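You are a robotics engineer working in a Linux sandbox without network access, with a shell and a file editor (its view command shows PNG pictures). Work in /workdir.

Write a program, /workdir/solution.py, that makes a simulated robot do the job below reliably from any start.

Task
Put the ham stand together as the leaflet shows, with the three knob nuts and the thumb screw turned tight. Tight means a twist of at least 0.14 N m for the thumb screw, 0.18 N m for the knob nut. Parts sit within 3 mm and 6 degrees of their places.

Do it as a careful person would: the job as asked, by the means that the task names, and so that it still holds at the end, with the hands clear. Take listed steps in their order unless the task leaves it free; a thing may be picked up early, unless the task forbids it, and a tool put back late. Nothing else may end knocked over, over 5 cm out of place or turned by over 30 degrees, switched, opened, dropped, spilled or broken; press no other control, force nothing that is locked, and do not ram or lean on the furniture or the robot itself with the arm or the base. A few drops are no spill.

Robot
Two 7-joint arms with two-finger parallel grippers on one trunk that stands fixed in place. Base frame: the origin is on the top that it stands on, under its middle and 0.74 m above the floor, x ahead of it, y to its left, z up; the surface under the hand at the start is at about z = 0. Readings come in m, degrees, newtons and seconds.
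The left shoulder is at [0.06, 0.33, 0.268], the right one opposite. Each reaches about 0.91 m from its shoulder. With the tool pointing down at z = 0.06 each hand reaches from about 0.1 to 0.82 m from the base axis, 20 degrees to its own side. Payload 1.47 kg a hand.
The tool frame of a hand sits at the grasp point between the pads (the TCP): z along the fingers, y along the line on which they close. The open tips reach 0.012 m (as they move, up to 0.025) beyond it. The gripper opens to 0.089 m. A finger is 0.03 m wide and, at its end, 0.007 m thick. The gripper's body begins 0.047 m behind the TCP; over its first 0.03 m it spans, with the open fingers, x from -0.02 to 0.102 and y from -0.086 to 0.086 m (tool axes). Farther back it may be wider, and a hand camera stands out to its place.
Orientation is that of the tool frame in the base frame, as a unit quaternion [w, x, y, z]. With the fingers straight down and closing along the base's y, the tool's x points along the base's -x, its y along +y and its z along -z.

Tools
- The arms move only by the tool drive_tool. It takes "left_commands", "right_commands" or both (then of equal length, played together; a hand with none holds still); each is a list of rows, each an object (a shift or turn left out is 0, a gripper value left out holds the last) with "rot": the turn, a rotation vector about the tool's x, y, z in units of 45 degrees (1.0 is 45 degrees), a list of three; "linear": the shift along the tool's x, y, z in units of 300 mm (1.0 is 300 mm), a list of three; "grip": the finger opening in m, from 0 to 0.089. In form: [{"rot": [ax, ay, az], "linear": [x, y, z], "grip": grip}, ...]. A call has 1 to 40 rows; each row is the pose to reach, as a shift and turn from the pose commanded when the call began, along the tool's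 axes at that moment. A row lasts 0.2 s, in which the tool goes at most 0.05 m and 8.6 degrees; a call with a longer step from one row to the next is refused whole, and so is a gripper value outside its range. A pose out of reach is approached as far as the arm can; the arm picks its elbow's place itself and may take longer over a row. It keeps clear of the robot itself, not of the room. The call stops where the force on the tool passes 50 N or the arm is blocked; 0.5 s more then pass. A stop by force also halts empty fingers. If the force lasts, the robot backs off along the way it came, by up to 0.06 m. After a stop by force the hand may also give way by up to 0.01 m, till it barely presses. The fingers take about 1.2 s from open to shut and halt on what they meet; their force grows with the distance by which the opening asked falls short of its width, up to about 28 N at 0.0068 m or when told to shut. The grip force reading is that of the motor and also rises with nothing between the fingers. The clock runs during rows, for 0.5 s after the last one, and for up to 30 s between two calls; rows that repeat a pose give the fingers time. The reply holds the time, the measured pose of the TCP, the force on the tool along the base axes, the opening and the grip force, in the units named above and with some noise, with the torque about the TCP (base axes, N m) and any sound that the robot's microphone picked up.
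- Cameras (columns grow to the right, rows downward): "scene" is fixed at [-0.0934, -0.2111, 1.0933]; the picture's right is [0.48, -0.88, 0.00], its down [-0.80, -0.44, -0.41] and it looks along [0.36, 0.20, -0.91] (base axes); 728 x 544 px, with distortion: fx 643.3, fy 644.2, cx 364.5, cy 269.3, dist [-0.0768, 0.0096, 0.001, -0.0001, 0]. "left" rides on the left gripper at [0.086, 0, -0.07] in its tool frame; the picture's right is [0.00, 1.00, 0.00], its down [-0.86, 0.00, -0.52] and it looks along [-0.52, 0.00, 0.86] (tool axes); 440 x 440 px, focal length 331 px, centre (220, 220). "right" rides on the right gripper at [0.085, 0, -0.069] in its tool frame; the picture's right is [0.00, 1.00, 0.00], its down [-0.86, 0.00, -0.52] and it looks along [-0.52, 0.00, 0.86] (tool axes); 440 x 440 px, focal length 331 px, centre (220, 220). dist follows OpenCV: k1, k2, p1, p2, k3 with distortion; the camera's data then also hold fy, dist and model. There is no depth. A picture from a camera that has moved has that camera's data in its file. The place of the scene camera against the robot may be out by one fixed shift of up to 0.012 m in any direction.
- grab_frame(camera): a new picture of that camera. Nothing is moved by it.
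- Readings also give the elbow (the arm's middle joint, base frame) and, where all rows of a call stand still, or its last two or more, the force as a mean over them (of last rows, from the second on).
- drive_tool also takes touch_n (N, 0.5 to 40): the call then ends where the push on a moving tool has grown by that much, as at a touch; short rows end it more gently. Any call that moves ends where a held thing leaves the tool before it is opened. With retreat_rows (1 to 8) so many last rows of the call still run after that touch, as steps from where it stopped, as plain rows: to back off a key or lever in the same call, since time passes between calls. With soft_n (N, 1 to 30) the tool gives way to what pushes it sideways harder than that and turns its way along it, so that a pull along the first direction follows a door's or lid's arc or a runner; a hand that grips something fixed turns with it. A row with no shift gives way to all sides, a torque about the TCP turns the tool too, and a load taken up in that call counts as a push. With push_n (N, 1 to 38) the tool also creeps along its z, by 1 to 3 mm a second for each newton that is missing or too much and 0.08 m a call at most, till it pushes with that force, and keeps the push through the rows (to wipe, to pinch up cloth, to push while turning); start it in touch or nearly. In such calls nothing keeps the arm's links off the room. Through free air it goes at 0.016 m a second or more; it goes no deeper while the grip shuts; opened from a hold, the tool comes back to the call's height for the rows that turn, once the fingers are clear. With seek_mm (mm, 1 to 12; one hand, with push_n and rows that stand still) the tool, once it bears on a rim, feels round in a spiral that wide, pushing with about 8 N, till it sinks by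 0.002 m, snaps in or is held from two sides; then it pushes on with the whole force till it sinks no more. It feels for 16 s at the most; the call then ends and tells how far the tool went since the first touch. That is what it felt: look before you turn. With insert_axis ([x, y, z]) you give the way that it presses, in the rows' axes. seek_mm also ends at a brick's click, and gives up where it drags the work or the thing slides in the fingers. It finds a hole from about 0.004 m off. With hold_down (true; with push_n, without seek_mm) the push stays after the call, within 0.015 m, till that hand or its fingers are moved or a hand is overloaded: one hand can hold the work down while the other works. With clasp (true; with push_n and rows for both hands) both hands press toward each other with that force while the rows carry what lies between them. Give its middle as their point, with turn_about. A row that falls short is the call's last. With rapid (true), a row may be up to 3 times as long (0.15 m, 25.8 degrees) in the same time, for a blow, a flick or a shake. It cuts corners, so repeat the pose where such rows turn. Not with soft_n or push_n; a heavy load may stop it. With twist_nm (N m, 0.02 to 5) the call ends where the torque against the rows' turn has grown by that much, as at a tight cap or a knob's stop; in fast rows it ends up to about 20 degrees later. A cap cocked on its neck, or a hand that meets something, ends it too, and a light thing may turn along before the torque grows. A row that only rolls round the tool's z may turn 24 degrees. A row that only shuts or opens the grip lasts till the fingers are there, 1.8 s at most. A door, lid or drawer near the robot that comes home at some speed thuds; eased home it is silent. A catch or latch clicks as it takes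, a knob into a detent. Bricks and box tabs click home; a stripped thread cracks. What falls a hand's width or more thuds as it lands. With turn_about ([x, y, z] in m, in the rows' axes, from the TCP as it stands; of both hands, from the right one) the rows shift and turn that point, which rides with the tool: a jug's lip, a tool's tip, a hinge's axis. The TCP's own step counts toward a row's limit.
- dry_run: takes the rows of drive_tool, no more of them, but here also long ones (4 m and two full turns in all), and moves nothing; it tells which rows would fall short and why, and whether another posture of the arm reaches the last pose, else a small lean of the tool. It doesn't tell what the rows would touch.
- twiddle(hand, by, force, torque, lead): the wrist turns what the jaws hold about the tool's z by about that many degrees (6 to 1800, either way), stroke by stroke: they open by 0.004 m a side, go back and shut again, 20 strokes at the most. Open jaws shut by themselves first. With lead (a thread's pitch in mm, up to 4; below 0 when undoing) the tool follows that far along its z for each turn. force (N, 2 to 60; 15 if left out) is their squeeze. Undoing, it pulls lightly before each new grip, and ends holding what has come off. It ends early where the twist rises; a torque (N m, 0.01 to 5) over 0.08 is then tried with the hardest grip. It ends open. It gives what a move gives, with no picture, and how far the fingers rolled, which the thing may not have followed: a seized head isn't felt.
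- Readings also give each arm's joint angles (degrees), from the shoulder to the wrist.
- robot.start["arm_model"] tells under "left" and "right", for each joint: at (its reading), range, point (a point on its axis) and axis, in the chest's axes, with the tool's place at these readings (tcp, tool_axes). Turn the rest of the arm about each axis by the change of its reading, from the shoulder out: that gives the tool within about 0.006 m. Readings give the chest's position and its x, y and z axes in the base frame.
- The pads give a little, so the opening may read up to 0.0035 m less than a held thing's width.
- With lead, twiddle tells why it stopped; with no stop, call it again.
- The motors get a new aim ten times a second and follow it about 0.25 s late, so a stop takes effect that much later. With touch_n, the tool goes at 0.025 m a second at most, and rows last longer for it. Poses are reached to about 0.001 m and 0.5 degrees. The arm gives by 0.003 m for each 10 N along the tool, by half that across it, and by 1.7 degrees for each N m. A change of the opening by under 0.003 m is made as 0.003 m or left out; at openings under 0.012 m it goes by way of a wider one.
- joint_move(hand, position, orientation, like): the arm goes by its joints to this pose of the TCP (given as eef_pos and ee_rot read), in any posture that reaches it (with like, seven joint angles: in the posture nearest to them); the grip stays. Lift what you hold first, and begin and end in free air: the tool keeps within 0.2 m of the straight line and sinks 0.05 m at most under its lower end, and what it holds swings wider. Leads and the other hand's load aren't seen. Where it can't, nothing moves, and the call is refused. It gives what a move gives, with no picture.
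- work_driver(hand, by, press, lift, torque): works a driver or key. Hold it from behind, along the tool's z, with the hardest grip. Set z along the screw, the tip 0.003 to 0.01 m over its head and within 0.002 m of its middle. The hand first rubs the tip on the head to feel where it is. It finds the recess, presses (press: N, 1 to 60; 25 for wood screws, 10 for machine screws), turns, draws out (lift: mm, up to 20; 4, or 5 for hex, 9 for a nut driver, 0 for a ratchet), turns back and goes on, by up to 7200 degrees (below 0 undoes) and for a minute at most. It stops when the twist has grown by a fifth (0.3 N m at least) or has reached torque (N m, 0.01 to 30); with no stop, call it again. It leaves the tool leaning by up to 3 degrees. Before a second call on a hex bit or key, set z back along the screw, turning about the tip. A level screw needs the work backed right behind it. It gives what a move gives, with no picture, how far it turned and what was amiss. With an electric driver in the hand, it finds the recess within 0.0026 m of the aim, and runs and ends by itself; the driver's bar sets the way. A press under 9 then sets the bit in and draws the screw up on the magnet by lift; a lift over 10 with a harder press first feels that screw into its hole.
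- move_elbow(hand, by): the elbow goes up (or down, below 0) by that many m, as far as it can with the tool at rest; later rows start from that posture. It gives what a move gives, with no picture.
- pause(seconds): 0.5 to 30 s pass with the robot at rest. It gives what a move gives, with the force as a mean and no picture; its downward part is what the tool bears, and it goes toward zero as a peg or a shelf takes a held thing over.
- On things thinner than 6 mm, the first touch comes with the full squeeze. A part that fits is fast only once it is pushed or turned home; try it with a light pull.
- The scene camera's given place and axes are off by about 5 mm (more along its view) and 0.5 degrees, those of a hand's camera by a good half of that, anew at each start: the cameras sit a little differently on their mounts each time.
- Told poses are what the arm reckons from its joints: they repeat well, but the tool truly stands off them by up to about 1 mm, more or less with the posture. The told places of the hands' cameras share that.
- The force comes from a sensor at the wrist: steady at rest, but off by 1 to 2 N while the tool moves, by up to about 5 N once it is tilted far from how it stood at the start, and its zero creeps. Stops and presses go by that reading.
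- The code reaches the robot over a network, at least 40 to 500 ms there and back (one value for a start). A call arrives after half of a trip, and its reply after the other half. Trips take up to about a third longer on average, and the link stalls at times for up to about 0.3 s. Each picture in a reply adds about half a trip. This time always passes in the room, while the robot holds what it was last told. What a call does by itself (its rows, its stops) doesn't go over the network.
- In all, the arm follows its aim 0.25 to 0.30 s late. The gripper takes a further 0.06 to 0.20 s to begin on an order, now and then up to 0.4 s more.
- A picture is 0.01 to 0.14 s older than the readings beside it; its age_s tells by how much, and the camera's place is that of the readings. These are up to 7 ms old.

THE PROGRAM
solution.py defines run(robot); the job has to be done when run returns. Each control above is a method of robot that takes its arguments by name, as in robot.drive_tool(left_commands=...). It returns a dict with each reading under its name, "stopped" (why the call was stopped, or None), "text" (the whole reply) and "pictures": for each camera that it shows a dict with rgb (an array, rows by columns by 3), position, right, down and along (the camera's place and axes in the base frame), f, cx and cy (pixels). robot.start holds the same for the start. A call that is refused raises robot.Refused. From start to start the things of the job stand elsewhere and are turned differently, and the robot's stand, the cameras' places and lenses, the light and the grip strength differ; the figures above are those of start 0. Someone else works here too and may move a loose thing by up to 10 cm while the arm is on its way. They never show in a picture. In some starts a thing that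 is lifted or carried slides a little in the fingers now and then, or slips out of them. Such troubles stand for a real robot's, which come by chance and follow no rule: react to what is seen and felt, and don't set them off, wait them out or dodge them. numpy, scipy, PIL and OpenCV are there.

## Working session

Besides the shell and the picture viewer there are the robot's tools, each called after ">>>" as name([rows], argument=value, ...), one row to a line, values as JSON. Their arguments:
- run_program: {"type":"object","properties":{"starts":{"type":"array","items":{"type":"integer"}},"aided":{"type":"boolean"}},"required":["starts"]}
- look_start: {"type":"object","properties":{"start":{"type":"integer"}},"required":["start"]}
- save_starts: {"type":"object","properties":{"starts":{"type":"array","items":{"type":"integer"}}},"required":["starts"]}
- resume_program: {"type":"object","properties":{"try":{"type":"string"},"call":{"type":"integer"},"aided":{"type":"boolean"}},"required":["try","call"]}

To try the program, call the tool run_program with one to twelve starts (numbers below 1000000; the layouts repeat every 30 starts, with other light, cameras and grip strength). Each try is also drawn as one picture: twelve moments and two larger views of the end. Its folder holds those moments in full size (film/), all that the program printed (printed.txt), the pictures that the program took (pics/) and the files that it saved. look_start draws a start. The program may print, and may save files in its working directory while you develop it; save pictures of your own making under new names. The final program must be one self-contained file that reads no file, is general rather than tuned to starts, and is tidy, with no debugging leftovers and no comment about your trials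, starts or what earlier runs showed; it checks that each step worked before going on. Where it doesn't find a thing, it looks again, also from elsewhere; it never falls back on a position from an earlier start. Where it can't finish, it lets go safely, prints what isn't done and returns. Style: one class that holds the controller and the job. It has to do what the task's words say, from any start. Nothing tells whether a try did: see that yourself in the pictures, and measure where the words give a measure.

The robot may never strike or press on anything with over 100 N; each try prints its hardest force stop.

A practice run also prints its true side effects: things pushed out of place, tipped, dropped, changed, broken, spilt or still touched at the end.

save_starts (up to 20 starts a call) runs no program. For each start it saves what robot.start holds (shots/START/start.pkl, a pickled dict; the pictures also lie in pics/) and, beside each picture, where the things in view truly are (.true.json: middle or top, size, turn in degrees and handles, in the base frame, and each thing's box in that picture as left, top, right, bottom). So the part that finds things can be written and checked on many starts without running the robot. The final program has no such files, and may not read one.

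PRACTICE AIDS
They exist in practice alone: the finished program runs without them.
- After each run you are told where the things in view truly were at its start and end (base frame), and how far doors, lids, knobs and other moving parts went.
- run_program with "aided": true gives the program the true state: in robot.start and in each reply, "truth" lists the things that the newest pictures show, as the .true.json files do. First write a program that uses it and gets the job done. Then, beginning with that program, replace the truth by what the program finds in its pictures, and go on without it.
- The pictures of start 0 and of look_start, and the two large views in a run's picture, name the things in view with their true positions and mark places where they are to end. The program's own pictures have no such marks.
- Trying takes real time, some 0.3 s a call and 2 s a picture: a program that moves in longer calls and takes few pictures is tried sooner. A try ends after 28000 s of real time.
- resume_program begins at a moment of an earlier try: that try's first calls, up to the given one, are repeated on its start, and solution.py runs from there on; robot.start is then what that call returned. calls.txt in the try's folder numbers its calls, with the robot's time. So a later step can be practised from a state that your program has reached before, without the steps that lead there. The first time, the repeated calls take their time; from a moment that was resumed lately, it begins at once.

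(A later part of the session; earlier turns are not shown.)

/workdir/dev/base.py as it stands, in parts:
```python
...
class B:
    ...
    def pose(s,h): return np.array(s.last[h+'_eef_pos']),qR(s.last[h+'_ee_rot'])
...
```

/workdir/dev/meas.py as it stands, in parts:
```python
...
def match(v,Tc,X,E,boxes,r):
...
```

```bash
cd /workdir; for r in runs/00[1-8]*; do echo "== $r"; head -c 1500 $r/printed.txt | cut -c1-300 | head -8; done 2>/dev/null | head -90
```

```text
== runs/003_start0
move right [ 0.35 -0.4   0.3 ] err [0.1 0.4 0.1] None [57.5, -59.9, -43.5, 133.6, -36.9, 96.1, -152.5] t 2.4 []
time_s: 2.4
left_eef_pos: [0.3678, 0.133, 0.3159]
left_ee_rot: [-0.001, 0.0, 1.0, 0.0]
left_contact_force: [0.0, -0.2, 0.2]
left_torque: [0.02, 0.01, 0.0]
left_width: 0.0889
left_gripper_force: 0.0
== runs/004_start9
2 move left [0.4395 0.4664 0.2781] err [-0.1  0.1 -0.1] 0.0 None q [-26.3, -14.4, 5.8, 123.6, 1.5, 70.7, 159.0] F [0.0, 0.0, 0.1] T [0.01, 0.01, 0.01] w 0.0887 0.0 t 1.2 {}
4 move left [0.4367 0.4554 0.2495] err [ 0.3  0.5 -0.5] 0.2 None q [-23.5, -14.7, 4.6, 128.6, 1.3, 66.1, 140.5] F [0.1, 0.0, 0.0] T [0.0, 0.02, 0.0] w 0.0887 0.1 t 2.8 {}
6 move left [0.4359 0.4544 0.1789] err [-0.5 -0.5  0.6] 0.5 None q [-23.5, -10.4, 5.2, 136.5, 0.6, 54.2, 141.4] F [-0.1, -0.1, -0.1] T [0.01, -0.01, 0.0] w 0.0887 0.0 t 4.1 {}
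9 move left [0.4537 0.4752 0.1783] err [ 0.6  0.4 -0. ] 0.2 None q [-21.4, -5.9, 1.1, 132.0, 0.2, 54.0, 99.6] F [0.0, 0.1, -0.1] T [-0.01, -0.01, 0.0] w 0.0887 0.1 t 6.3 {}
12 move left [0.478  0.4794 0.1782] err [-0.6  0.1 -0.1] 0.2 None q [-19.5, -1.6, -0.1, 127.4, 0.0, 54.1, 60.3] F [0.1, -0.2, 0.0] T [0.02, 0.02, 0.0] w 0.0887 0.0 t 8.5 {}
15 move left [0.5049 0.461  0.1783] err [ 0.1  0.1 -0. ] 0.1 None q [-17.6, 1.9, 1.2, 123.3, 0.0, 54.6, 13.8] F [0.1, 0.1, -0.1] T [-0.02, 0.01, 0.0] w 0.0887 0.2 t 11.2 {}
17 move left [0.5043 0.4605 0.2513] err [-0.6 -0.5  1.3] 0.2 None q [-17.4, -2.3, 0.9, 115.8, 0.1, 66.2, 13.8] F [0.1, 0.0, -0.1] T [-0.01, 0.01, 0.0] w 0.0887 0.0 t 12.5 {}
19 move left [0.4661 0.4057 0.2486] err [ 0.6  0.4 -1.4] 0.4 None q [-19.5, -16.2, 22.0, 134.3, -29.4, 59.5, 96.7] F [0.0, 0.0, -0.1] T [0.01, 0.01, 0.0] w 0.0887 0.1 t 15.2 {}
== runs/005_start9
1 move left [0.4731 0.4433 0.1602] err [0.1 0.7 0.2] 0.2 None q [-20.4, -2.9, 5.0, 132.2, 0.5, 50.7, 113.5] F [0.0, 0.0, -0.1] T [-0.01, -0.01, 0.0] w 0.0887 0.1 t 2.4 {'wall': 13.1}
   2 grab_frame 1.1
3 move left [0.473  0.4416 0.0819] err [-0.  -1.  -0.1] 0.4 None q [-20.0, 6.1, 4.8, 136.5, -0.6, 37.7, 114.6] F [0.1, -0.1, 0.1] T [0.02, 0.0, -0.01] w 0.0499 0.0 t 3.9 {'wall': 3.3}
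4 move left [0.473  0.443  0.0819] err [-0.   0.4 -0.1] 0.2 None q [-20.0, 5.9, 4.7, 136.9, -0.8, 37.0, 114.6] F [0.0, -0.2, -0.1] T [0.03, 0.0, 0.0] w 0.0499 0.0 t 5.0 {'wall': 2.3}
   5 grab_frame 0.8
6 grip left [0.473  0.443  0.0818] err [0. 0. 0.] 0.0 None q [-20.0, 5.9, 4.7, 136.9, -0.8, 37.0, 114.6] F [-0.5, -0.4, 0.4] T [-0.05, 0.16, -0.01] w 0.0299 27.2 t 6.9 {'wall': 5.5}
   7 grab_frame 1.0
8 move left [0.4725 0.4423 0.1606] err [-0.5 -0.3  0.6] 0.2 None q [-19.7, -3.2, 4.5, 132.4, 0.3, 50.6, 113.9] F [0.2, 0.0, -2.1] T [0.0, 0.03, 0.0] w 0.0299 26.6 t 8.2 {'wall': 3.7}
== runs/006_start9
1 move right [ 0.2996 -0.35    0.3295] err [-0.4  0.  -0.5] 0.1 None q [29.4, -51.9, -20.2, 137.6, -15.7, 92.3, -164.0] F [0.4, -0.1, -0.1] T [0.03, 0.06, 0.01] w 0.0887 0.0 t 20.8 {'wall': 7.8}
2 move left [0.4452 0.0597 0.2002] err [ 0.1 -0.9  0.2] 0.2 None q [9.1, 2.2, 26.2, 119.4, -1.1, 58.8, 78.1] F [0.2, -0.2, 0.0] T [0.01, 0.03, 0.0] w 0.0597 0.0 t 23.3 {'wall': 7.0}
3 move left [0.445  0.0609 0.0995] err [-0.1  0.3 -0.5] 0.1 None q [10.5, 11.5, 24.9, 127.0, -7.2, 42.7, 82.6] F [0.0, 0.0, 0.0] T [0.0, 0.0, 0.0] w 0.0496 0.0 t 24.9 {'wall': 5.7}
   4 grab_frame 1.0
5 move left [0.4454 0.0603 0.0312] err [ 0.3 -0.3  0.2] 0.5 None q [13.0, 20.7, 21.4, 128.6, -13.6, 32.5, 87.5] F [-0.1, 0.0, 0.0] T [-0.01, -0.02, 0.01] w 0.0496 0.0 t 26.5 {'wall': 5.8}
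6 move left [0.4455 0.0603 0.0312] err [ 0.4 -0.3  0.2] 0.2 None q [13.2, 20.9, 21.4, 128.1, -13.8, 33.2, 87.3] F [0.0, 0.0, -0.2] T [0.01, 0.0, 0.0] w 0.0496 0.0 t 27.5 {'wall': 3.1}
   7 grab_frame 1.0
8 grip left [0.4455 0.0603 0.0312] err [0. 0. 0.] 0.0 None q [13.2, 20.9, 21.4, 128.1, -13.8, 33.2, 87.3] F [0.0, 0.2, -0.1] T [-0.02, 0.0, 0.0] w 0.0197 0.1 t 29.0 {'wall': 5.0}
== runs/007_start9
1 move left [0.4525 0.167  0.0793] err [ 0.5  0.4 -0.7] 0.4 None q [3.3, 6.1, 19.0, 137.4, -2.9, 36.8, 63.9] F [-0.1, 0.0, -0.2] T [-0.01, -0.02, 0.0] w 0.0496 0.0 t 32.4 {'wall': 5.7}
2 move left [0.4515 0.1667 0.0324] err [-0.5  0.1  0.4] 0.4 None q [4.8, 13.3, 17.1, 138.6, -8.4, 28.7, 67.6] F [0.0, 0.0, -0.1] T [-0.01, 0.0, 0.0] w 0.0496 0.0 t 34.0 {'wall': 4.6}
   3 grab_frame 0.9
4 grip left [0.4515 0.1667 0.0325] err [0. 0. 0.] 0.0 None q [4.8, 13.2, 17.1, 138.6, -8.4, 28.7, 67.6] F [-0.2, 0.1, 0.2] T [0.0, -0.01, 0.0] w 0.0313 28.0 t 35.6 {'wall': 5.2}
   5 grab_frame 1.0
6 move left [0.4525 0.1663 0.1599] err [ 0.5 -0.3 -0.1] 0.3 None q [3.6, -3.4, 18.9, 132.4, 1.4, 51.0, 60.8] F [0.0, 0.1, -0.3] T [-0.02, -0.01, 0.0] w 0.0313 28.1 t 37.3 {'wall': 5.5}
7 move left [0.3385 0.3057 0.1195] err [-0.5  0.1 -0.5] 0.3 None q [-1.9, -29.1, 7.7, 163.2, 5.0, 45.9, 46.1] F [0.0, 0.0, -0.3] T [0.01, 0.0, -0.01] w 0.0313 27.4 t 39.2 {'wall': 5.3}
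8 move left [0.3393 0.3058 0.0808] err [ 0.3  0.2 -0.2] 0.4 None q [-2.1, -21.8, 8.0, 165.7, 5.5, 36.0, 46.1] F [0.2, 0.0, -0.2] T [0.0, 0.02, 0.01] w 0.0313 28.0 t 40.6 {'wall': 5.1}
== runs/008_start9
1 turn left [0.3391 0.3057 0.0736] err [0. 0. 0.] 0.0 None q [5.1, -20.2, -0.1, 166.2, 0.0, 34.0, 4.7] F [-1.5, -1.4, -1.0] T [-0.09, 0.05, 0.0] w 0.0313 27.8 t 43.3 {'wall': 6.1}
2 turn left [0.3387 0.3054 0.0711] err [0. 0. 0.] 0.0 None q [12.3, -19.8, -8.4, 166.3, -5.1, 33.4, -36.5] F [-3.0, -2.7, 0.9] T [-0.05, -0.04, 0.04] w 0.0313 27.9 t 44.5 {'wall': 6.1}
   3 grab_frame 1.3
([0.338, 0.305, 0.048], 106.0, 0, [0.038, 0.057])
4 pull left [0.3387 0.3054 0.0711] err [0. 0. 0.] 0.0 None q [12.3, -19.8, -8.3, 166.3, -5.3, 33.4, -36.5] F [-1.7, -3.0, -1.8] T [-0.01, -0.06, 0.0] w 0.0313 28.4 t 45.9 {'wall': 6.4}
   5 grab_frame 1.8
([0.338, 0.305, 0.048], 106.0, 0, [0.038, 0.057])
6 back left [0.3387 0.3054 0.0711] err [0. 0. 0.] 0.0 None q [12.3, -19.8, -8.3, 166.3, -5.3, 33.4, -36.5] F [-3.1, -2.8, 1.1] T [0.01, -0.05, 0.0] w 0.0313 27.9 t 47.0 {'wall': 5.6}
```

```bash
cd /workdir; grep -i "twid\|stroke" -h runs/00[5-8]*/printed.txt | cut -c1-420 | head -20; echo; cut -c1-330 runs/008_start9/printed.txt | sed -n 9,60p; grep -n -i twiddle runs/007_start9/solution.py | cut -c1-200; grep -h -o "{'stops so far.*" runs/014_start64/dbg.txt | sort | uniq -c | sort -rn | head -5
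```

```text
35 twiddle left [0.3376 0.3046 0.0676] err [0. 0. 0.] 0.0 the grip shut on nothing q [16.0, -19.4, -12.5, 166.6, -7.8, 32.7, -68.9] F [0.2, -0.5, 0.5] T [-0.02, 0.03, 0.03] w 0.0 22.7 t 61.7 {'fingers rolled': 99.0, 'strokes': 3, 'wall': 108.4}
strokes: 3
38 twiddle left [0.338  0.3045 0.0677] err [0. 0. 0.] 0.0 the jaws are shut, and hold nothing q [16.0, -19.4, -12.5, 166.5, -7.7, 32.7, -68.9] F [0.3, -0.4, 0.1] T [-0.02, 0.02, 0.03] w 0.0 23.0 t 64.1 {'fingers rolled': 0.0, 'strokes': 0, 'wall': 9.6}
strokes: 0
18 twiddle left [0.3386 0.3045 0.0641] err [0. 0. 0.] 0.0 the twist at the wrist rose to the torque asked for q [15.4, -17.9, -11.4, 166.0, -7.3, 32.4, -70.5] F [0.2, -0.9, 1.3] T [0.0, 0.03, 0.06] w 0.0139 0.0 t 55.9 {'fingers rolled': 83.0, 'strokes': 2, 'wall': 79.1}
20 twiddle left [0.3386 0.3041 0.0655] err [0. 0. 0.] 0.0 the twist at the wrist rose to the torque asked for q [15.7, -17.7, -11.0, 165.3, -8.9, 33.8, -72.7] F [0.4, -0.4, 0.3] T [-0.01, 0.04, 0.03] w 0.0139 0.1 t 72.9 {'fingers rolled': 1.0, 'strokes': 2, 'wall': 79.0}
12 twiddle left [0.3415 0.3016 0.0799] err [0. 0. 0.] 0.0 the twist at the wrist rose to the torque asked for q [24.9, -21.2, -20.7, 164.2, -14.5, 37.5, -103.6] F [2.7, 0.2, 1.5] T [-0.01, 0.18, -0.05] w 0.0464 0.0 t 58.8 {'fingers rolled': 132.0, 'strokes': 3, 'wall': 64.8}

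7 open left [0.3388 0.3054 0.0711] err [0. 0. 0.] 0.0 None q [12.3, -19.8, -8.3, 166.3, -5.3, 33.3, -36.6] F [0.0, 0.3, -0.2] T [-0.03, 0.0, 0.0] w 0.0391 0.0 t 48.4 {'wall': 6.0}
   8 grab_frame 1.1
([0.338, 0.305, 0.048], 106.0, 0, [0.038, 0.057])
9 back left [0.3399 0.3062 0.0707] err [0. 0. 0.] 0.0 None q [-2.5, -19.4, 8.4, 166.1, 5.4, 33.3, 46.1] F [0.2, 0.2, -0.3] T [-0.03, 0.02, 0.0] w 0.0391 0.0 t 50.0 {'wall': 4.2}
10 shut left [0.3397 0.3064 0.0706] err [0. 0. 0.] 0.0 None q [-2.5, -19.4, 8.4, 166.0, 5.3, 33.4, 46.1] F [-0.6, 1.0, 0.1] T [-0.01, 0.02, 0.02] w 0.0313 28.3 t 51.2 {'wall': 4.4}
   11 grab_frame 1.6
([0.338, 0.305, 0.048], 106.0, 0, [0.038, 0.057])
12 turn left [0.3399 0.305  0.0705] err [0. 0. 0.] 0.0 None q [7.1, -19.1, -2.3, 166.0, -1.4, 33.3, -9.0] F [-1.8, -0.3, 2.7] T [-0.05, 0.04, 0.03] w 0.0313 27.9 t 52.5 {'wall': 5.8}
   13 grab_frame 1.0
([0.338, 0.305, 0.048], 46.0, 0, [0.038, 0.057])
14 regrip left [0.3396 0.3063 0.069 ] err [0. 0. 0.] 0.0 None q [-2.6, -19.2, 8.5, 166.2, 5.6, 33.0, 45.7] F [-0.2, 0.5, 0.1] T [-0.04, 0.0, 0.03] w 0.0313 28.0 t 55.5 {'wall': 9.4}
15 turn left [0.3396 0.3051 0.069 ] err [0. 0. 0.] 0.0 None q [7.0, -19.0, -2.3, 166.3, -1.1, 32.6, -9.5] F [-1.6, 0.4, 2.7] T [-0.03, 0.03, 0.03] w 0.0313 27.7 t 56.8 {'wall': 6.5}
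   16 grab_frame 1.9
([0.338, 0.305, 0.048], -15.0, 0, [0.038, 0.057])
17 regrip left [0.3392 0.3057 0.0674] err [0. 0. 0.] 0.0 None q [-2.8, -19.0, 8.9, 166.4, 5.6, 32.3, 46.1] F [-1.6, 2.1, 0.1] T [0.01, 0.04, 0.01] w 0.0313 28.1 t 59.8 {'wall': 9.7}
104:        b.call('twiddle',h,by=by,lead=1.25,torque=0.25); o=b.snap(h)
```

```bash
cd /workdir; cat > dev/sm.py <<'E'
# compact summary of a try: no stroke lines
import sys,re
for d in sys.argv[2:]:
    pat=sys.argv[1]; on=False; print('#####',d)
    for l in open(f'/workdir/runs/{d}/dbg.txt'):
        l=l.rstrip()
        if l.startswith('== STEP'): on=bool(re.search(pat,l))
        if not on or re.match(r'\d+ pic',l) or re.search('strokes|tighten',l): continue
        l=re.sub(r'stopped in row (\d+) \(\w+ hand\): ',r'STOP\1 ',l).replace('the force on the tool changed by as much as was asked','touch')
        l=re.sub(r"; the commanded pose.*?(\{|$)",r' \1',l); l=re.sub(r"\{'stops so far.*",'',l); l=re.sub(r"\{'\w+ hand out of reach, approached as far as the arm can': ",'SHORT ',l)
        l=re.sub(r' T \[.*?\]','',l).replace(', ',' ').replace('drive ','').replace("'",'')
        print(l[:250])
E
python3 dev/sm.py 'block|cradle|arm|hoop|dish' 014_start64
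```

```text
##### 014_start64
== STEP cradle block after call 295
-- grasp block left lean 0 > 0 w 0.05
296 658s travel<park r 40  [155.5 -871.3 349.6] y-80.1 F [-0.6 0.8 0.6] w 0.0424 0.1 j [18 -38 77]
297 658s travel<park r 1  [155.1 -871.8 349.9] y-80.2 F [-0.3 0.73 0.84] w 0.0424 0.1 j [18 -38 77]
298 660s joint travel<park r 0  [155.3 -872.1 350.5] y-80.0 F [-0.3 0.8 0.8] w 0.0424 0.1 j [16 -2 77]
299 668s travel<grasp l 36  [292.0 -181.2 115.7] y34.4 F [-0.2 -0.2 -0.3] w 0.0655 0.0 j [31 41 103]
300 670s joint travel<grasp l 0  [293.4 -180.9 113.6] y34.4 F [-0.1 -0.1 -0.4] w 0.0655 0.1 j [24 0 104]
   fit 27 block  0.91/0.91 L744 [0.2 -0.2 0.1] 0.1d err [0.2 -0.1 0.1] yaw-0 tilt 0/0
302 671s move<grasp l 3  [293.4 -181.0 68.9] y34.9 F [-0.2 0.4 -0.4] w 0.0655 0.1 j [29 0 106]
   fit 28 block  0.87/0.88 L886 [-0.2 -0.1 0.1] 0.1d err [-0.0 -0.2 0.2] yaw-0 tilt 0/0
304 672s move<grasp l 2  [294.0 -182.0 68.8] y34.4 F [-0.4 0.4 -0.4] w 0.0655 0.0 j [29 1 105]
305 674s feel<grasp l 8 {touch_n: 6} [292.5 -181.3 33.4] y34.4 F [-0.4 -0.1 -0.1] w 0.0655 0.1 j [33 1 106]
306 676s fingers<grasp l 1  [292.6 -181.3 33.6] y34.4 F [-0.18 0.12 -0.11] w 0.05 28.1 j [32 1 106]
307 677s move<pick l 5  [292.5 -181.0 83.6] y34.4 F [-0.1 0.0 -1.5] w 0.05 27.7 j [27 1 105]
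308 682s travel<set_in l 17  [292.4 35.5 141.4] y-90.0 F [-0.5 0.5 -1.2] w 0.05 28.1 j [-11 6 144]
   fit 29 block held 0.84/0.83 L1109 [-0.1 0.3 0.0] 0.2d err [0.4 1.2 0.0] yaw-0 tilt 0/0
   fit 30 board  0.97/0.97 L686 [0.3 0.2 0.4] 0.1d err [-0.1 0.6 -0.2] yaw-0 tilt 0/0
310 683s move<set_in l 3  [293.4 36.6 98.6] y-90.5 F [-0.4 0.1 -1.4] w 0.05 27.7 j [-5 6 146]
   fit 31 block held 0.86/0.84 L1109 [0.0 0.0 -0.0] 0.1d err [0.2 0.4 0.1] yaw0 tilt 0/0
   fit 32 board  0.97/0.97 L1211 [-0.0 0.1 0.1] 0.0d err [-0.1 0.7 -0.2] yaw-0 tilt 0/0
312 684s move<set_in l 2  [294.0 35.6 94.5] y-90.0 F [-0.1 0.1 -1.3] w 0.05 28.0 j [-4 6 146]
   above [0.3 0.3 35.0]
313 687s feel<set_in l 8 {touch_n: 6} [293.9 35.5 86.6] y-90.0 F [-0.3 0.3 -1.2] w 0.05 27.4 j [-4 6 147]
   above [0.5 0.5 27.2]
314 688s feel<set_in l 6 {touch_n: 6} [293.4 36.5 63.6] y-90.0 F [-0.4 -0.1 -1.4] w 0.05 28.0 j [0 6 148]
   above [-0.5 -0.2 4.2]
315 690s feel<set_in l 8 {touch_n: 6} [293.3 35.6 59.4] y-90.1 F [-0.6 0.3 0.0] w 0.05 28.2 j [1 6 148] STOP7 touch 
   above [0.4 -0.4 0.0]
316 692s fingers<release l 1  [293.3 35.6 59.4] y-90.1 F [-0.18 0.22 -0.17] w 0.0623 0.0 j [1 6 148]
317 693s move<release l 5  [292.6 35.3 139.3] y-90.1 F [-0.2 -0.1 -0.4] w 0.0623 0.0 j [-11 6 144]
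   fit 33 block  0.70/0.70 L723 [-0.1 -0.6 -0.3] 0.1d err [0.5 1.1 -0.4] yaw-0 tilt 0/0
   misfit cradle block [0.6 -0.1 -0.3] 0.1
== STEP swivel cradle after call 472
-- grasp cradle right lean 45 > 61 w 0.004
473 983s travel<grasp r 23  [312.6 -445.5 98.1] y-39.9 F [-0.3 0.9 1.0] w 0.0196 0.1 j [13 -45 131]
474 984s travel<grasp r 3  [286.2 -466.5 101.6] y-56.0 F [-0.1 0.8 1.4] w 0.0196 0.1 j [14 -48 132]
475 986s joint travel<grasp r 0  [284.2 -467.1 102.6] y-56.7 F [-0.1 0.8 1.0] w 0.0196 0.1 j [9 -2 132]
   fit 44 cradle  0.77/0.80 L528 [-0.0 -0.5 -0.1] 0.2d err [0.4 0.0 -0.1] yaw83 tilt 90/90
477 987s move<grasp r 3  [266.6 -440.9 70.5] y-56.9 F [-0.1 0.7 1.4] w 0.0196 0.0 j [9 -2 140]
   fit 45 cradle  0.81/0.81 L574 [-0.2 0.5 -0.0] 0.2d err [0.1 0.5 -0.2] yaw89 tilt 90/90
479 988s move<grasp r 2  [266.9 -439.5 70.6] y-56.3 F [-0.1 0.7 1.3] w 0.0196 0.1 j [9 -2 140]
480 990s feel<grasp r 8 {touch_n: 6} [253.0 -420.2 46.1] y-56.8 F [-0.1 0.7 1.3] w 0.0196 0.2 j [9 -1 145]
481 992s fingers<grasp r 1  [253.0 -420.2 46.0] y-56.8 F [-0.18 0.72 1.27] w 0.0044 25.9 j [9 -1 145]
482 994s move<pick r 5  [253.1 -420.3 96.3] y-56.6 F [0.2 0.4 -0.1] w 0.0044 26.4 j [1 -2 144]
483 998s travel<put_down r 17  [553.6 -381.9 113.1] y-23.5 F [-0.4 1.0 0.0] w 0.0044 25.9 j [33 10 105]
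   fit 46 cradle held 0.90/0.88 L524 [-0.6 -0.1 -0.4] 0.3d err [-0.8 -0.3 -1.0] yaw0 tilt 1/0
485 999s move<put_down r 3  [554.6 -383.3 70.2] y-23.4 F [-0.5 1.1 -0.2] w 0.0044 26.2 j [39 9 104]
486 1002s feel<put_down r 13 {touch_n: 2.5} [554.9 -381.8 63.2] y-23.1 F [-0.1 1.2 1.5] w 0.0044 25.8 j [40 11 103] STOP11 touch 
487 1003s fingers<release r 1  [554.8 -381.8 63.2] y-23.5 F [-0.31 1.04 1.66] w 0.016 0.0 j [40 11 104]
488 1005s move<release r 5  [562.1 -312.5 101.2] y-23.5 F [-0.6 1.1 1.7] w 0.016 0.0 j [40 13 96]
== STEP swivel cradle after call 488
-- grasp cradle right lean 0 > 0 w 0.044
489 1009s travel<grasp r 19  [520.7 -429.2 130.0] y29.9 F [-0.2 1.0 1.4] w 0.06 0.1 j [9 29 125]
490 1011s joint travel<grasp r 0  [520.4 -429.0 130.8] y29.9 F [-0.2 1.0 1.4] w 0.06 0.1 j [8 0 125]
   fit 47 cradle  0.92/0.93 L604 [0.2 -0.4 0.0] 0.2d err [-0.2 -1.1 -1.2] yaw0 tilt 0/0
492 1012s move<grasp r 3  [521.3 -430.0 85.9] y30.4 F [-0.3 0.9 1.4] w 0.06 0.1 j [13 0 127]
   fit 48 cradle  0.89/0.90 L762 [-0.4 -0.1 0.0] 0.2d err [-0.6 -1.2 -1.1] yaw0 tilt 1/0
494 1013s move<grasp r 2  [520.4 -430.6 86.0] y29.9 F [-0.1 1.0 1.4] w 0.06 0.1 j [12 0 127]
495 1016s feel<grasp r 9 {touch_n: 6} [520.3 -429.4 51.0] y29.9 F [-0.2 0.9 1.6] w 0.06 0.2 j [17 0 128]
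496 1017s fingers<grasp r 1  [520.3 -429.4 51.0] y29.9 F [-0.16 0.91 1.68] w 0.0441 27.9 j [17 0 128]
497 1019s move<pick r 5  [520.8 -429.3 101.3] y29.9 F [-0.1 0.9 -0.2] w 0.0441 28.2 j [11 0 126]
498 1024s travel<set_in r 21  [290.5 -38.4 146.4] y179.5 F [0.0 0.8 -0.1] w 0.0441 27.6 j [-13 28 144]
499 1025s joint travel<set_in r 0  [291.7 -37.6 147.5] y179.5 F [-0.4 1.0 0.0] w 0.0441 28.1 j [-12 4 144]
   fit 49 cradle held 0.86/0.86 L820 [-0.2 0.0 -0.2] 0.5d err [0.7 -0.6 -0.8] yaw-0 tilt 0/0
   fit 50 board  0.99/0.99 L634 [-0.0 -0.4 -0.0] 0.0d err [0.5 -0.2 -0.0] yaw0 tilt 0/0
   fit 51 block  0.83/0.83 L694 [-0.2 -0.1 0.1] 0.5d err [-0.0 0.1 -0.3] yaw0 tilt 0/0
501 1027s move<set_in r 3  [290.5 -38.4 105.0] y179.0 F [-0.1 0.8 0.0] w 0.0441 27.9 j [-7 4 147]
   fit 52 cradle held 0.84/0.83 L819 [-0.2 0.0 -0.1] 0.4d err [0.2 0.6 -1.5] yaw0 tilt 1/1
   fit 53 board  0.91/0.91 L1322 [-0.1 0.3 -0.2] 0.0d err [0.4 0.1 -0.2] yaw0 tilt 0/0
   fit 54 block  0.86/0.86 L1273 [0.1 -0.1 0.0] 0.2d err [-0.0 0.3 -0.5] yaw0 tilt 1/0
503 1028s move<set_in r 2  [292.9 -37.3 100.7] y179.0 F [-0.3 0.7 0.1] w 0.0441 27.7 j [-6 4 147]
   above [-0.8 0.9 22.5]
504 1030s feel<set_in r 9 {touch_n: 6} [291.1 -38.5 91.7] y179.0 F [0.0 1.1 0.1] w 0.0441 27.9 j [-5 4 148]
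   above [0.4 -0.8 13.5]
505 1032s feel<set_in r 3 {touch_n: 6} [291.7 -37.6 82.2] y179.5 F [-0.3 0.9 0.0] w 0.0441 27.7 j [-3 5 148]
   above [0.0 0.2 4.0]
506 1034s feel<set_in r 8 {touch_n: 6} [292.3 -37.5 79.0] y178.9 F [-0.3 0.8 1.8] w 0.0441 27.7 j [-3 5 148] STOP7 touch 
   above [-0.6 0.6 0.8]
507 1035s fingers<release r 1  [292.3 -37.5 79.0] y178.9 F [-0.22 0.95 1.65] w 0.0557 0.0 j [-3 5 148]
508 1036s move<release r 5  [291.7 -38.2 159.3] y178.9 F [-0.4 1.0 1.4] w 0.0557 0.2 j [-14 5 143]
   fit 55 cradle  0.94/0.94 L602 [0.7 0.5 1.1] 0.8d err [1.2 -0.4 -1.1] yaw0 tilt 0/0
   misfit swivel cradle [-0.3 1.0 1.1] 0.8
== STEP square arm after call 509
-- grasp arm left lean 0 > 1 w 0.022
510 1043s travel<park r 22  [482.9 -608.5 288.3] y11.5 F [-0.1 1.0 1.5] w 0.0557 0.1 j [6 -33 101]
511 1046s travel<park r 13  [157.9 -871.9 348.4] y-79.7 F [-0.1 1.1 1.2] w 0.0557 0.0 j [24 -58 77]
512 1049s joint travel<park r 0  [155.2 -871.9 349.7] y-79.9 F [-0.2 0.9 1.4] w 0.0557 0.0 j [16 -2 77]
513 1052s travel<grasp l 13  [254.5 475.3 205.6] y-0.8 F [-0.1 -0.4 -0.6] w 0.0384 0.1 j [-48 10 159]
   fit 56 arm  0.85/0.88 L337 [-0.0 -0.0 -0.1] 0.6d err [0.3 -0.0 -0.1] yaw-0 tilt 0/0
515 1053s move<grasp l 3  [255.9 475.8 162.0] y-0.1 F [-0.2 -0.4 -0.6] w 0.0384 0.1 j [-45 11 164]
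   fit 57 arm  0.79/0.88 L453 [-2.5 -0.2 -1.8] 1.2d err [-2.1 -0.2 -1.9] yaw-0 tilt 1/0
517 1054s move<grasp l 2  [254.7 475.3 159.4] y-0.1 F [-0.3 -0.4 -0.4] w 0.0384 0.1 j [-44 11 164]
518 1057s feel<grasp l 8 {touch_n: 6} [254.6 474.4 124.7] y-0.1 F [-0.3 -0.3 -0.6] w 0.0384 0.0 j [-40 13 168]
519 1058s fingers<grasp l 1  [254.6 474.4 124.8] y-0.1 F [-0.21 -0.48 -0.38] w 0.022 27.4 j [-40 13 168]
520 1060s feel<pick l 7 {touch_n: 12} [254.5 474.5 154.9] y-0.1 F [-0.4 -0.4 -1.3] w 0.022 27.5 j [-44 12 165]
521 1062s move<pick l 5  [254.1 474.4 204.8] y-0.1 F [-0.1 -0.4 -1.3] w 0.022 27.8 j [-48 10 158]
522 1065s travel<set_in l 15  [295.8 231.7 283.1] y-90.8 F [-0.4 -0.3 -1.5] w 0.022 28.7 j [-50 22 144]
   fit 58 arm held 0.82/0.82 L698 [0.2 -0.2 0.3] 1.2d err [0.5 2.4 -1.4] yaw0 tilt 1/1
   fit 59 board  0.97/0.97 L604 [-0.1 0.3 0.0] 0.1d err [0.2 0.4 -0.2] yaw0 tilt 0/0
   fit 60 column  0.84/0.84 L720 [0.4 0.4 0.1] 0.4d err [-0.2 0.3 0.3] yaw0 tilt 0/0
524 1067s move<set_in l 3  [295.7 231.5 240.6] y-90.7 F [-0.4 -0.4 -1.5] w 0.022 28.0 j [-49 24 151]
   fit 61 arm held 0.83/0.83 L699 [0.1 -0.1 0.0] 0.1d err [0.6 2.1 -0.8] yaw0 tilt 0/0
   fit 62 board  0.97/0.97 L1246 [0.0 0.0 -0.0] 0.0d err [0.2 0.5 -0.2] yaw0 tilt 0/0
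   fit 63 column  0.83/0.83 L1515 [0.0 0.1 0.0] 0.1d err [-0.2 0.4 0.3] yaw0 tilt 0/0
526 1069s move<set_in l 2  [295.6 232.1 236.3] y-90.7 F [-0.1 -0.5 -1.2] w 0.022 28.1 j [-49 24 151]
   above [-0.4 -0.4 83.6]
527 1071s feel<set_in l 9 {touch_n: 6} [296.2 232.1 227.0] y-90.7 F [-0.2 0.1 -1.1] w 0.022 28.0 j [-49 25 153]
   above [-1.2 0.3 74.3]
528 1075s feel<set_in l 16 {touch_n: 6} [296.1 232.5 157.1] y-90.7 F [-0.4 3.0 0.0] w 0.022 28.4 j [-45 29 162]
   above [-1.5 0.6 4.4]
529 1077s feel<set_in l 9 {touch_n: 6} [295.3 232.4 152.6] y-90.6 F [-0.6 3.1 -0.9] w 0.022 28.2 j [-44 30 163] STOP6 touch 
   above [-1.2 -0.0 -0.1]
530 1078s fingers<release l 1  [296.4 230.7 153.6] y-90.7 F [-0.35 1.03 -0.53] w 0.0344 0.0 j [-44 29 162]
531 1080s move<release l 5  [296.1 228.9 233.4] y-90.7 F [-0.3 -0.2 -0.8] w 0.0344 0.0 j [-49 24 152]
   fit 64 arm  0.89/0.89 L281 [-0.4 0.7 -0.2] 0.4d err [0.4 0.0 0.2] yaw0 tilt 0/0
   misfit square arm [-0.2 -0.3 -0.2] 0.4
== STEP hoop after call 532
-- grasp hoop left lean 0 > 0 w 0.022
533 1083s travel<grasp l 13  [341.7 474.8 209.7] y-0.5 F [-0.2 -0.2 -0.5] w 0.0384 0.2 j [-31 19 147]
   fit 65 hoop  0.91/0.91 L337 [-0.1 0.1 0.0] 0.1d err [-0.0 0.4 -0.1] yaw-0 tilt 0/0
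535 1084s move<grasp l 3  [339.2 474.8 164.0] y-0.1 F [-0.4 -0.5 -0.4] w 0.0384 0.0 j [-28 20 153]
   fit 66 hoop  0.89/0.90 L434 [-0.2 0.0 -0.0] 0.1d err [-0.2 0.4 -0.2] yaw-0 tilt 0/0
537 1086s move<grasp l 2  [340.6 475.3 164.1] y-0.1 F [-0.4 -0.4 -0.3] w 0.0384 0.0 j [-27 20 152]
538 1088s feel<grasp l 9 {touch_n: 6} [339.7 475.2 128.7] y-0.1 F [-0.4 -0.1 -0.7] w 0.0384 0.1 j [-23 21 156]
539 1089s fingers<grasp l 1  [339.7 475.3 128.8] y-0.1 F [-0.05 -0.2 -0.47] w 0.022 28.1 j [-23 21 156]
540 1092s feel<pick l 8 {touch_n: 12} [339.9 474.9 158.3] y-0.1 F [-0.1 -0.4 -2.0] w 0.022 28.1 j [-27 21 153]
541 1093s move<pick l 5  [339.4 474.9 209.1] y-0.1 F [-0.2 -0.4 -2.0] w 0.022 28.8 j [-32 19 148]
542 1096s travel<set_in l 8  [295.0 233.7 326.9] y-0.5 F [-0.2 -0.2 -2.0] w 0.022 28.4 j [-57 31 136]
543 1097s joint travel<set_in l 0  [294.7 234.9 328.4] y-0.5 F [-0.4 -0.3 -1.9] w 0.022 27.6 j [-45 1 138]
   fit 67 hoop held 0.83/0.83 L540 [0.2 0.0 -0.0] 0.5d err [0.4 -0.4 -0.6] yaw-0 tilt 1/0
   fit 68 board  0.98/0.98 L829 [0.0 -0.4 0.1] 0.1d err [0.2 0.1 -0.1] yaw0 tilt 0/0
   fit 69 arm  0.93/0.94 L103 [0.1 0.2 -0.0] 0.3d err [0.6 -0.1 0.3] yaw1 tilt 0/0
545 1099s move<set_in l 3  [295.3 234.5 286.6] y-0.5 F [-0.4 -0.3 -1.8] w 0.022 27.9 j [-46 1 145]
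   fit 70 hoop held 0.82/0.82 L541 [0.2 0.0 0.1] 0.2d err [0.6 0.4 -0.3] yaw-0 tilt 0/0
   fit 71 board  0.98/0.98 L1702 [-0.1 -0.0 0.2] 0.0d err [0.2 0.0 0.1] yaw0 tilt 0/0
   fit 72 arm  0.92/0.92 L137 [0.1 0.1 -0.0] 0.1d err [0.6 -0.1 0.5] yaw1 tilt 0/0
547 1100s move<set_in l 2  [295.3 234.4 282.2] y-1.0 F [-0.3 -0.3 -2.1] w 0.022 28.1 j [-46 1 145]
   above [0.1 0.3 29.3]
548 1102s feel<set_in l 8 {touch_n: 6} [295.7 234.2 273.7] y-0.5 F [-0.3 -0.3 -1.9] w 0.022 28.0 j [-45 1 146]
   above [0.5 -0.3 20.8]
549 1104s feel<set_in l 5 {touch_n: 6} [295.7 234.3 256.6] y-0.5 F [0.0 -0.3 -1.8] w 0.022 27.8 j [-45 1 149]
   above [0.3 -0.3 3.7]
550 1107s feel<set_in l 8 {touch_n: 6} [296.1 234.8 252.4] y-0.5 F [-0.3 -0.3 -0.4] w 0.022 27.8 j [-46 1 150] STOP8 touch 
   above [-0.4 1.1 -0.5]
551 1108s fingers<release l 1  [296.1 234.8 252.4] y-0.5 F [-0.33 -0.29 -0.64] w 0.0336 0.0 j [-46 1 150]
552 1110s move<release l 6  [295.9 235.4 332.6] y-0.5 F [-0.3 -0.3 -0.7] w 0.0336 0.0 j [-44 1 136]
   fit 73 hoop  0.78/0.79 L341 [0.4 0.4 -0.1] 0.2d err [-0.2 -0.4 -0.1] yaw-0 tilt 0/0
   misfit hoop [-0.3 0.4 -0.1] 0.2
== STEP drip dish after call 1120
-- grasp dish right lean 0 > 0 w 0.0023
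1121 2400s travel<grasp r 14  [425.8 -198.0 117.7] y97.4 F [-0.3 0.2 0.8] w 0.0184 0.1 j [-6 8 143]
   fit 95 dish  0.82/0.85 L1120 [0.1 -0.6 -0.5] 0.2d err [0.2 -0.3 -0.5] yaw1 tilt 0/0
1123 2401s move<grasp r 3  [427.6 -197.4 70.4] y97.4 F [-0.3 0.4 1.1] w 0.0184 0.0 j [2 8 145]
   fit 96 dish  0.85/0.86 L1330 [-0.1 -0.3 -0.2] 0.1d err [0.1 -0.7 -0.7] yaw0 tilt 0/0
1125 2402s move<grasp r 2  [428.1 -198.4 71.8] y97.4 F [-0.4 0.4 1.0] w 0.0184 0.1 j [2 8 145]
1126 2405s feel<grasp r 9 {touch_n: 6} [428.0 -198.5 35.4] y97.4 F [-0.4 0.4 0.9] w 0.0184 0.1 j [8 8 145]
1127 2406s fingers<grasp r 1  [427.4 -198.6 35.6] y97.5 F [-0.4 0.52 0.78] w 0.0029 24.9 j [7 8 146]
1128 2408s move<pick r 5  [427.2 -198.3 85.4] y97.5 F [-0.2 0.4 -0.1] w 0.0029 25.5 j [-1 9 144]
1129 2412s travel<set_in r 16  [293.2 115.9 111.6] y179.0 F [-0.5 0.4 0.2] w 0.0029 24.9 j [16 29 119]
1130 2413s joint travel<set_in r 0  [293.6 116.2 111.7] y178.9 F [-0.3 0.5 0.2] w 0.0029 25.1 j [15 1 118]
   fit 97 dish held 0.77/0.77 L1519 [0.5 0.2 -0.3] 0.4d err [1.2 0.0 -1.0] yaw0 tilt 0/0
   fit 98 board  0.97/0.97 L816 [0.2 0.2 0.1] 0.1d err [0.2 -0.2 -0.3] yaw-0 tilt 0/0
1132 2414s move<set_in r 3  [293.1 115.7 70.1] y178.9 F [-0.2 0.4 0.1] w 0.0029 24.8 j [19 2 120]
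   fit 99 dish held 0.78/0.79 L1516 [0.2 0.1 -0.3] 0.4d err [1.9 0.6 -1.9] yaw-0 tilt 0/0
   fit 100 board  0.93/0.93 L1565 [0.1 0.1 0.0] 0.0d err [0.4 -0.1 -0.3] yaw-0 tilt 0/0
1134 2416s move<set_in r 2  [294.1 115.7 65.8] y178.4 F [-0.5 0.4 0.0] w 0.0029 25.1 j [20 2 120]
   above [0.3 0.5 11.1]
1135 2418s feel<set_in r 8 {touch_n: 6} [293.8 116.3 58.0] y178.9 F [-0.1 0.6 0.2] w 0.0029 25.2 j [21 2 120]
   above [-0.4 0.0 3.4]
1136 2420s feel<set_in r 8 {touch_n: 6} [293.9 116.7 55.4] y178.7 F [-0.4 0.5 1.1] w 0.0029 25.5 j [21 2 120] STOP7 touch 
   above [-0.9 0.6 0.8]
1137 2421s fingers<release r 1  [294.4 115.8 55.4] y178.9 F [-0.46 0.58 0.81] w 0.0141 0.1 j [21 2 120]
1138 2423s move<release r 6  [294.4 115.8 135.5] y178.9 F [-0.4 0.6 0.6] w 0.0141 0.0 j [13 3 117]
   fit 101 dish  0.88/0.86 L850 [-0.1 0.4 0.5] 0.4d err [1.2 0.3 -1.7] yaw-0 tilt 0/0
   misfit drip dish [-0.4 -0.0 0.5] 0.4
1140 2429s travel<park r 22  [539.4 -601.9 272.9] y11.4 F [-0.3 0.7 0.8] w 0.0141 0.2 j [20 -46 91]
1141 2432s travel<park r 13  [157.7 -870.6 350.1] y-79.9 F [0.0 0.6 0.5] w 0.0141 0.0 j [29 -70 77]
1142 2435s joint travel<park r 0  [155.2 -871.8 349.4] y-79.9 F [-0.5 0.7 0.6] w 0.0141 0.0 j [15 -3 78]
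END 2434.9 wall 13048
```

```bash
cd /workdir; python3 dev/sm.py 'STEP column' 014_start60 | sed -n '38,75p'; python3 dev/sm.py 'STEP cradle block' 014_start60 | head -14;  python3 dev/sm.py 'STEP column' 014_start84 | sed -n '36,52p'
```

```text
25 52s travel<grasp r 4  [238.2 276.4 250.8] y2.5 F [0.0 -0.2 0.0] w 0.0464 0.1 j [29 14 75]  SHORT row 1 (row 1: the arm would meet the other arm; short by 0.033 m and 5.0 degrees)}
26 53s travel<grasp r 1  [238.2 276.4 250.8] y2.5 F [0.03 -0.21 0.02] w 0.0464 0.0 j [29 14 75]
!! TROUBLE the right hand fell short of a pose: out of reach
== STEP column after call 26
-- grasp column right lean 0 > 0 w 0.03
27 54s travel<grasp r 11  [237.7 277.8 249.1] y4.0 F [0.0 -0.1 -0.2] w 0.0464 0.1 j [30 14 75]  SHORT row 1 (row 1: the arm would meet the other arm; short by 0.008 m and 6.0 degrees)}
28 55s travel<grasp r 1  [238.2 275.9 251.3] y2.5 F [0.0 -0.2 0.0] w 0.0464 0.0 j [29 14 75]
!! TROUBLE the right hand fell short of a pose: out of reach
== STEP column after call 28
-- grasp column right lean 0 > 0 w 0.03
29 56s travel<grasp r 4  [238.2 275.9 251.3] y2.5 F [0.0 -0.2 0.1] w 0.0464 0.1 j [29 14 75]  SHORT row 1 (row 1: the arm would meet the other arm; short by 0.034 m and 5.0 degrees)}
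30 57s travel<grasp r 1  [238.2 275.9 251.3] y2.5 F [0.02 -0.16 0.03] w 0.0464 0.1 j [29 14 75]
!! TROUBLE the right hand fell short of a pose: out of reach
== STEP column after call 30
-- grasp column right lean 0 > 0 w 0.03
31 58s travel<grasp r 11  [237.1 277.9 248.2] y4.6 F [-0.1 -0.1 0.2] w 0.0464 0.2 j [30 14 75]  SHORT row 1 (row 1: the arm would meet the other arm; short by 0.007 m and 5.0 degrees)}
32 59s travel<grasp r 1  [238.3 275.8 251.7] y2.7 F [0.1 -0.1 0.0] w 0.0464 0.0 j [29 14 75]
!! TROUBLE the right hand fell short of a pose: out of reach
!!!! FAILED column
##### 014_start60
== STEP cradle block after call 1354
-- grasp block left lean 0 > 0 w 0.05
1355 2177s travel<park r 29  [451.4 -734.7 335.4] y-26.1 F [0.2 0.6 0.2] w 0.0429 0.0 j [22 -41 76]
1356 2180s travel<park r 9  [161.2 -871.8 353.5] y-79.7 F [0.0 0.2 0.4] w 0.0429 0.0 j [24 -56 76]
1357 2182s joint travel<park r 0  [155.8 -871.5 350.2] y-79.9 F [0.0 0.4 0.2] w 0.0429 0.0 j [15 -3 78]
1358 2191s travel<grasp l 40  [151.0 -121.2 297.6] y16.4 F [-0.5 -0.3 0.2] w 0.0659 0.1 j [-39 75 106]
1359 2192s travel<grasp l 6  [170.2 -214.8 139.4] y16.6 F [-0.4 -0.4 -0.1] w 0.0659 0.1 j [-44 111 101]  SHORT row 5 (row 5: the arm would meet the other arm; short by 0.032 m and 0.0 degrees)}
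1360 2194s travel<grasp l 4  [155.1 -142.8 262.4] y16.4 F [0.0 -0.4 0.1] w 0.0659 0.1 j [-30 84 109]
!! TROUBLE the left hand fell short of a pose: out of reach
== STEP cradle block after call 1360
-- grasp block left lean 0 > 0 w 0.05
1361 2196s travel<grasp l 6  [230.1 -213.5 113.3] y16.6 F [-0.2 -0.3 0.1] w 0.0659 0.0 j [-47 116 99]
1362 2200s joint travel<grasp l 0  [230.4 -214.7 113.6] y16.9 F [0.0 -0.4 0.2] w 0.0659 0.0 j [26 1 102]
   fit 0 column  0.62/0.62 L1096 [-0.6 0.6 -0.1] 0.1d err [-0.4 0.8 -0.6] yaw-0 tilt 0/0
27 56s move<grasp r 3  [256.7 331.6 116.6] y-29.3 F [0.3 -0.1 0.1] w 0.0465 0.1 j [53 -4 56]
   fit 1 column  0.69/0.70 L1188 [-0.1 -0.3 -0.2] 0.2d err [-0.5 0.5 -0.8] yaw-0 tilt 0/0
29 58s move<grasp r 2  [256.9 331.6 116.8] y-29.3 F [0.3 -0.3 0.1] w 0.0465 0.1 j [53 -4 56]
30 60s feel<grasp r 9 {touch_n: 6} [256.8 331.5 81.7] y-29.0 F [0.4 0.0 -0.2] w 0.0465 0.1 j [54 1 60]
31 62s fingers<grasp r 1  [256.8 331.4 81.8] y-29.0 F [0.18 -0.17 0.05] w 0.03 21.5 j [54 1 60]
32 63s move<pick r 5  [256.5 330.9 131.8] y-29.0 F [0.3 -0.2 -2.3] w 0.03 22.5 j [52 1 56]
33 65s travel<set_in r 6  [295.4 184.5 174.3] y-0.0 F [0.3 -0.1 -2.0] w 0.03 22.3 j [21 6 98]
   fit 2 column held 0.77/0.77 L1463 [0.1 -0.1 -0.3] 0.4d err [-0.7 -0.6 -0.6] yaw-0 tilt 0/0
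   fit 3 board  0.97/0.97 L1037 [-0.5 -0.1 -0.3] 0.0d err [-0.6 -0.1 -0.3] yaw0 tilt 0/0
35 67s move<set_in r 3  [295.0 185.6 133.2] y0.0 F [0.2 -0.2 -2.0] w 0.03 22.2 j [24 6 102]
   fit 4 column held 0.77/0.77 L1460 [-0.2 -0.1 -0.1] 0.1d err [-0.4 -0.1 -0.8] yaw-0 tilt 0/0
   fit 5 board  0.93/0.93 L2069 [0.2 0.2 0.1] 0.0d err [-0.4 0.1 -0.2] yaw0 tilt 0/0
37 69s move<set_in r 2  [294.8 185.1 128.1] y0.0 F [0.2 -0.1 -2.0] w 0.03 21.2 j [24 6 102]
   above [0.0 0.2 19.8]
38 71s feel<set_in r 8 {touch_n: 6} [294.9 184.8 120.9] y0.5 F [0.0 0.1 -2.0] w 0.03 21.9 j [25 6 102]
   above [0.7 -0.4 12.6]
```

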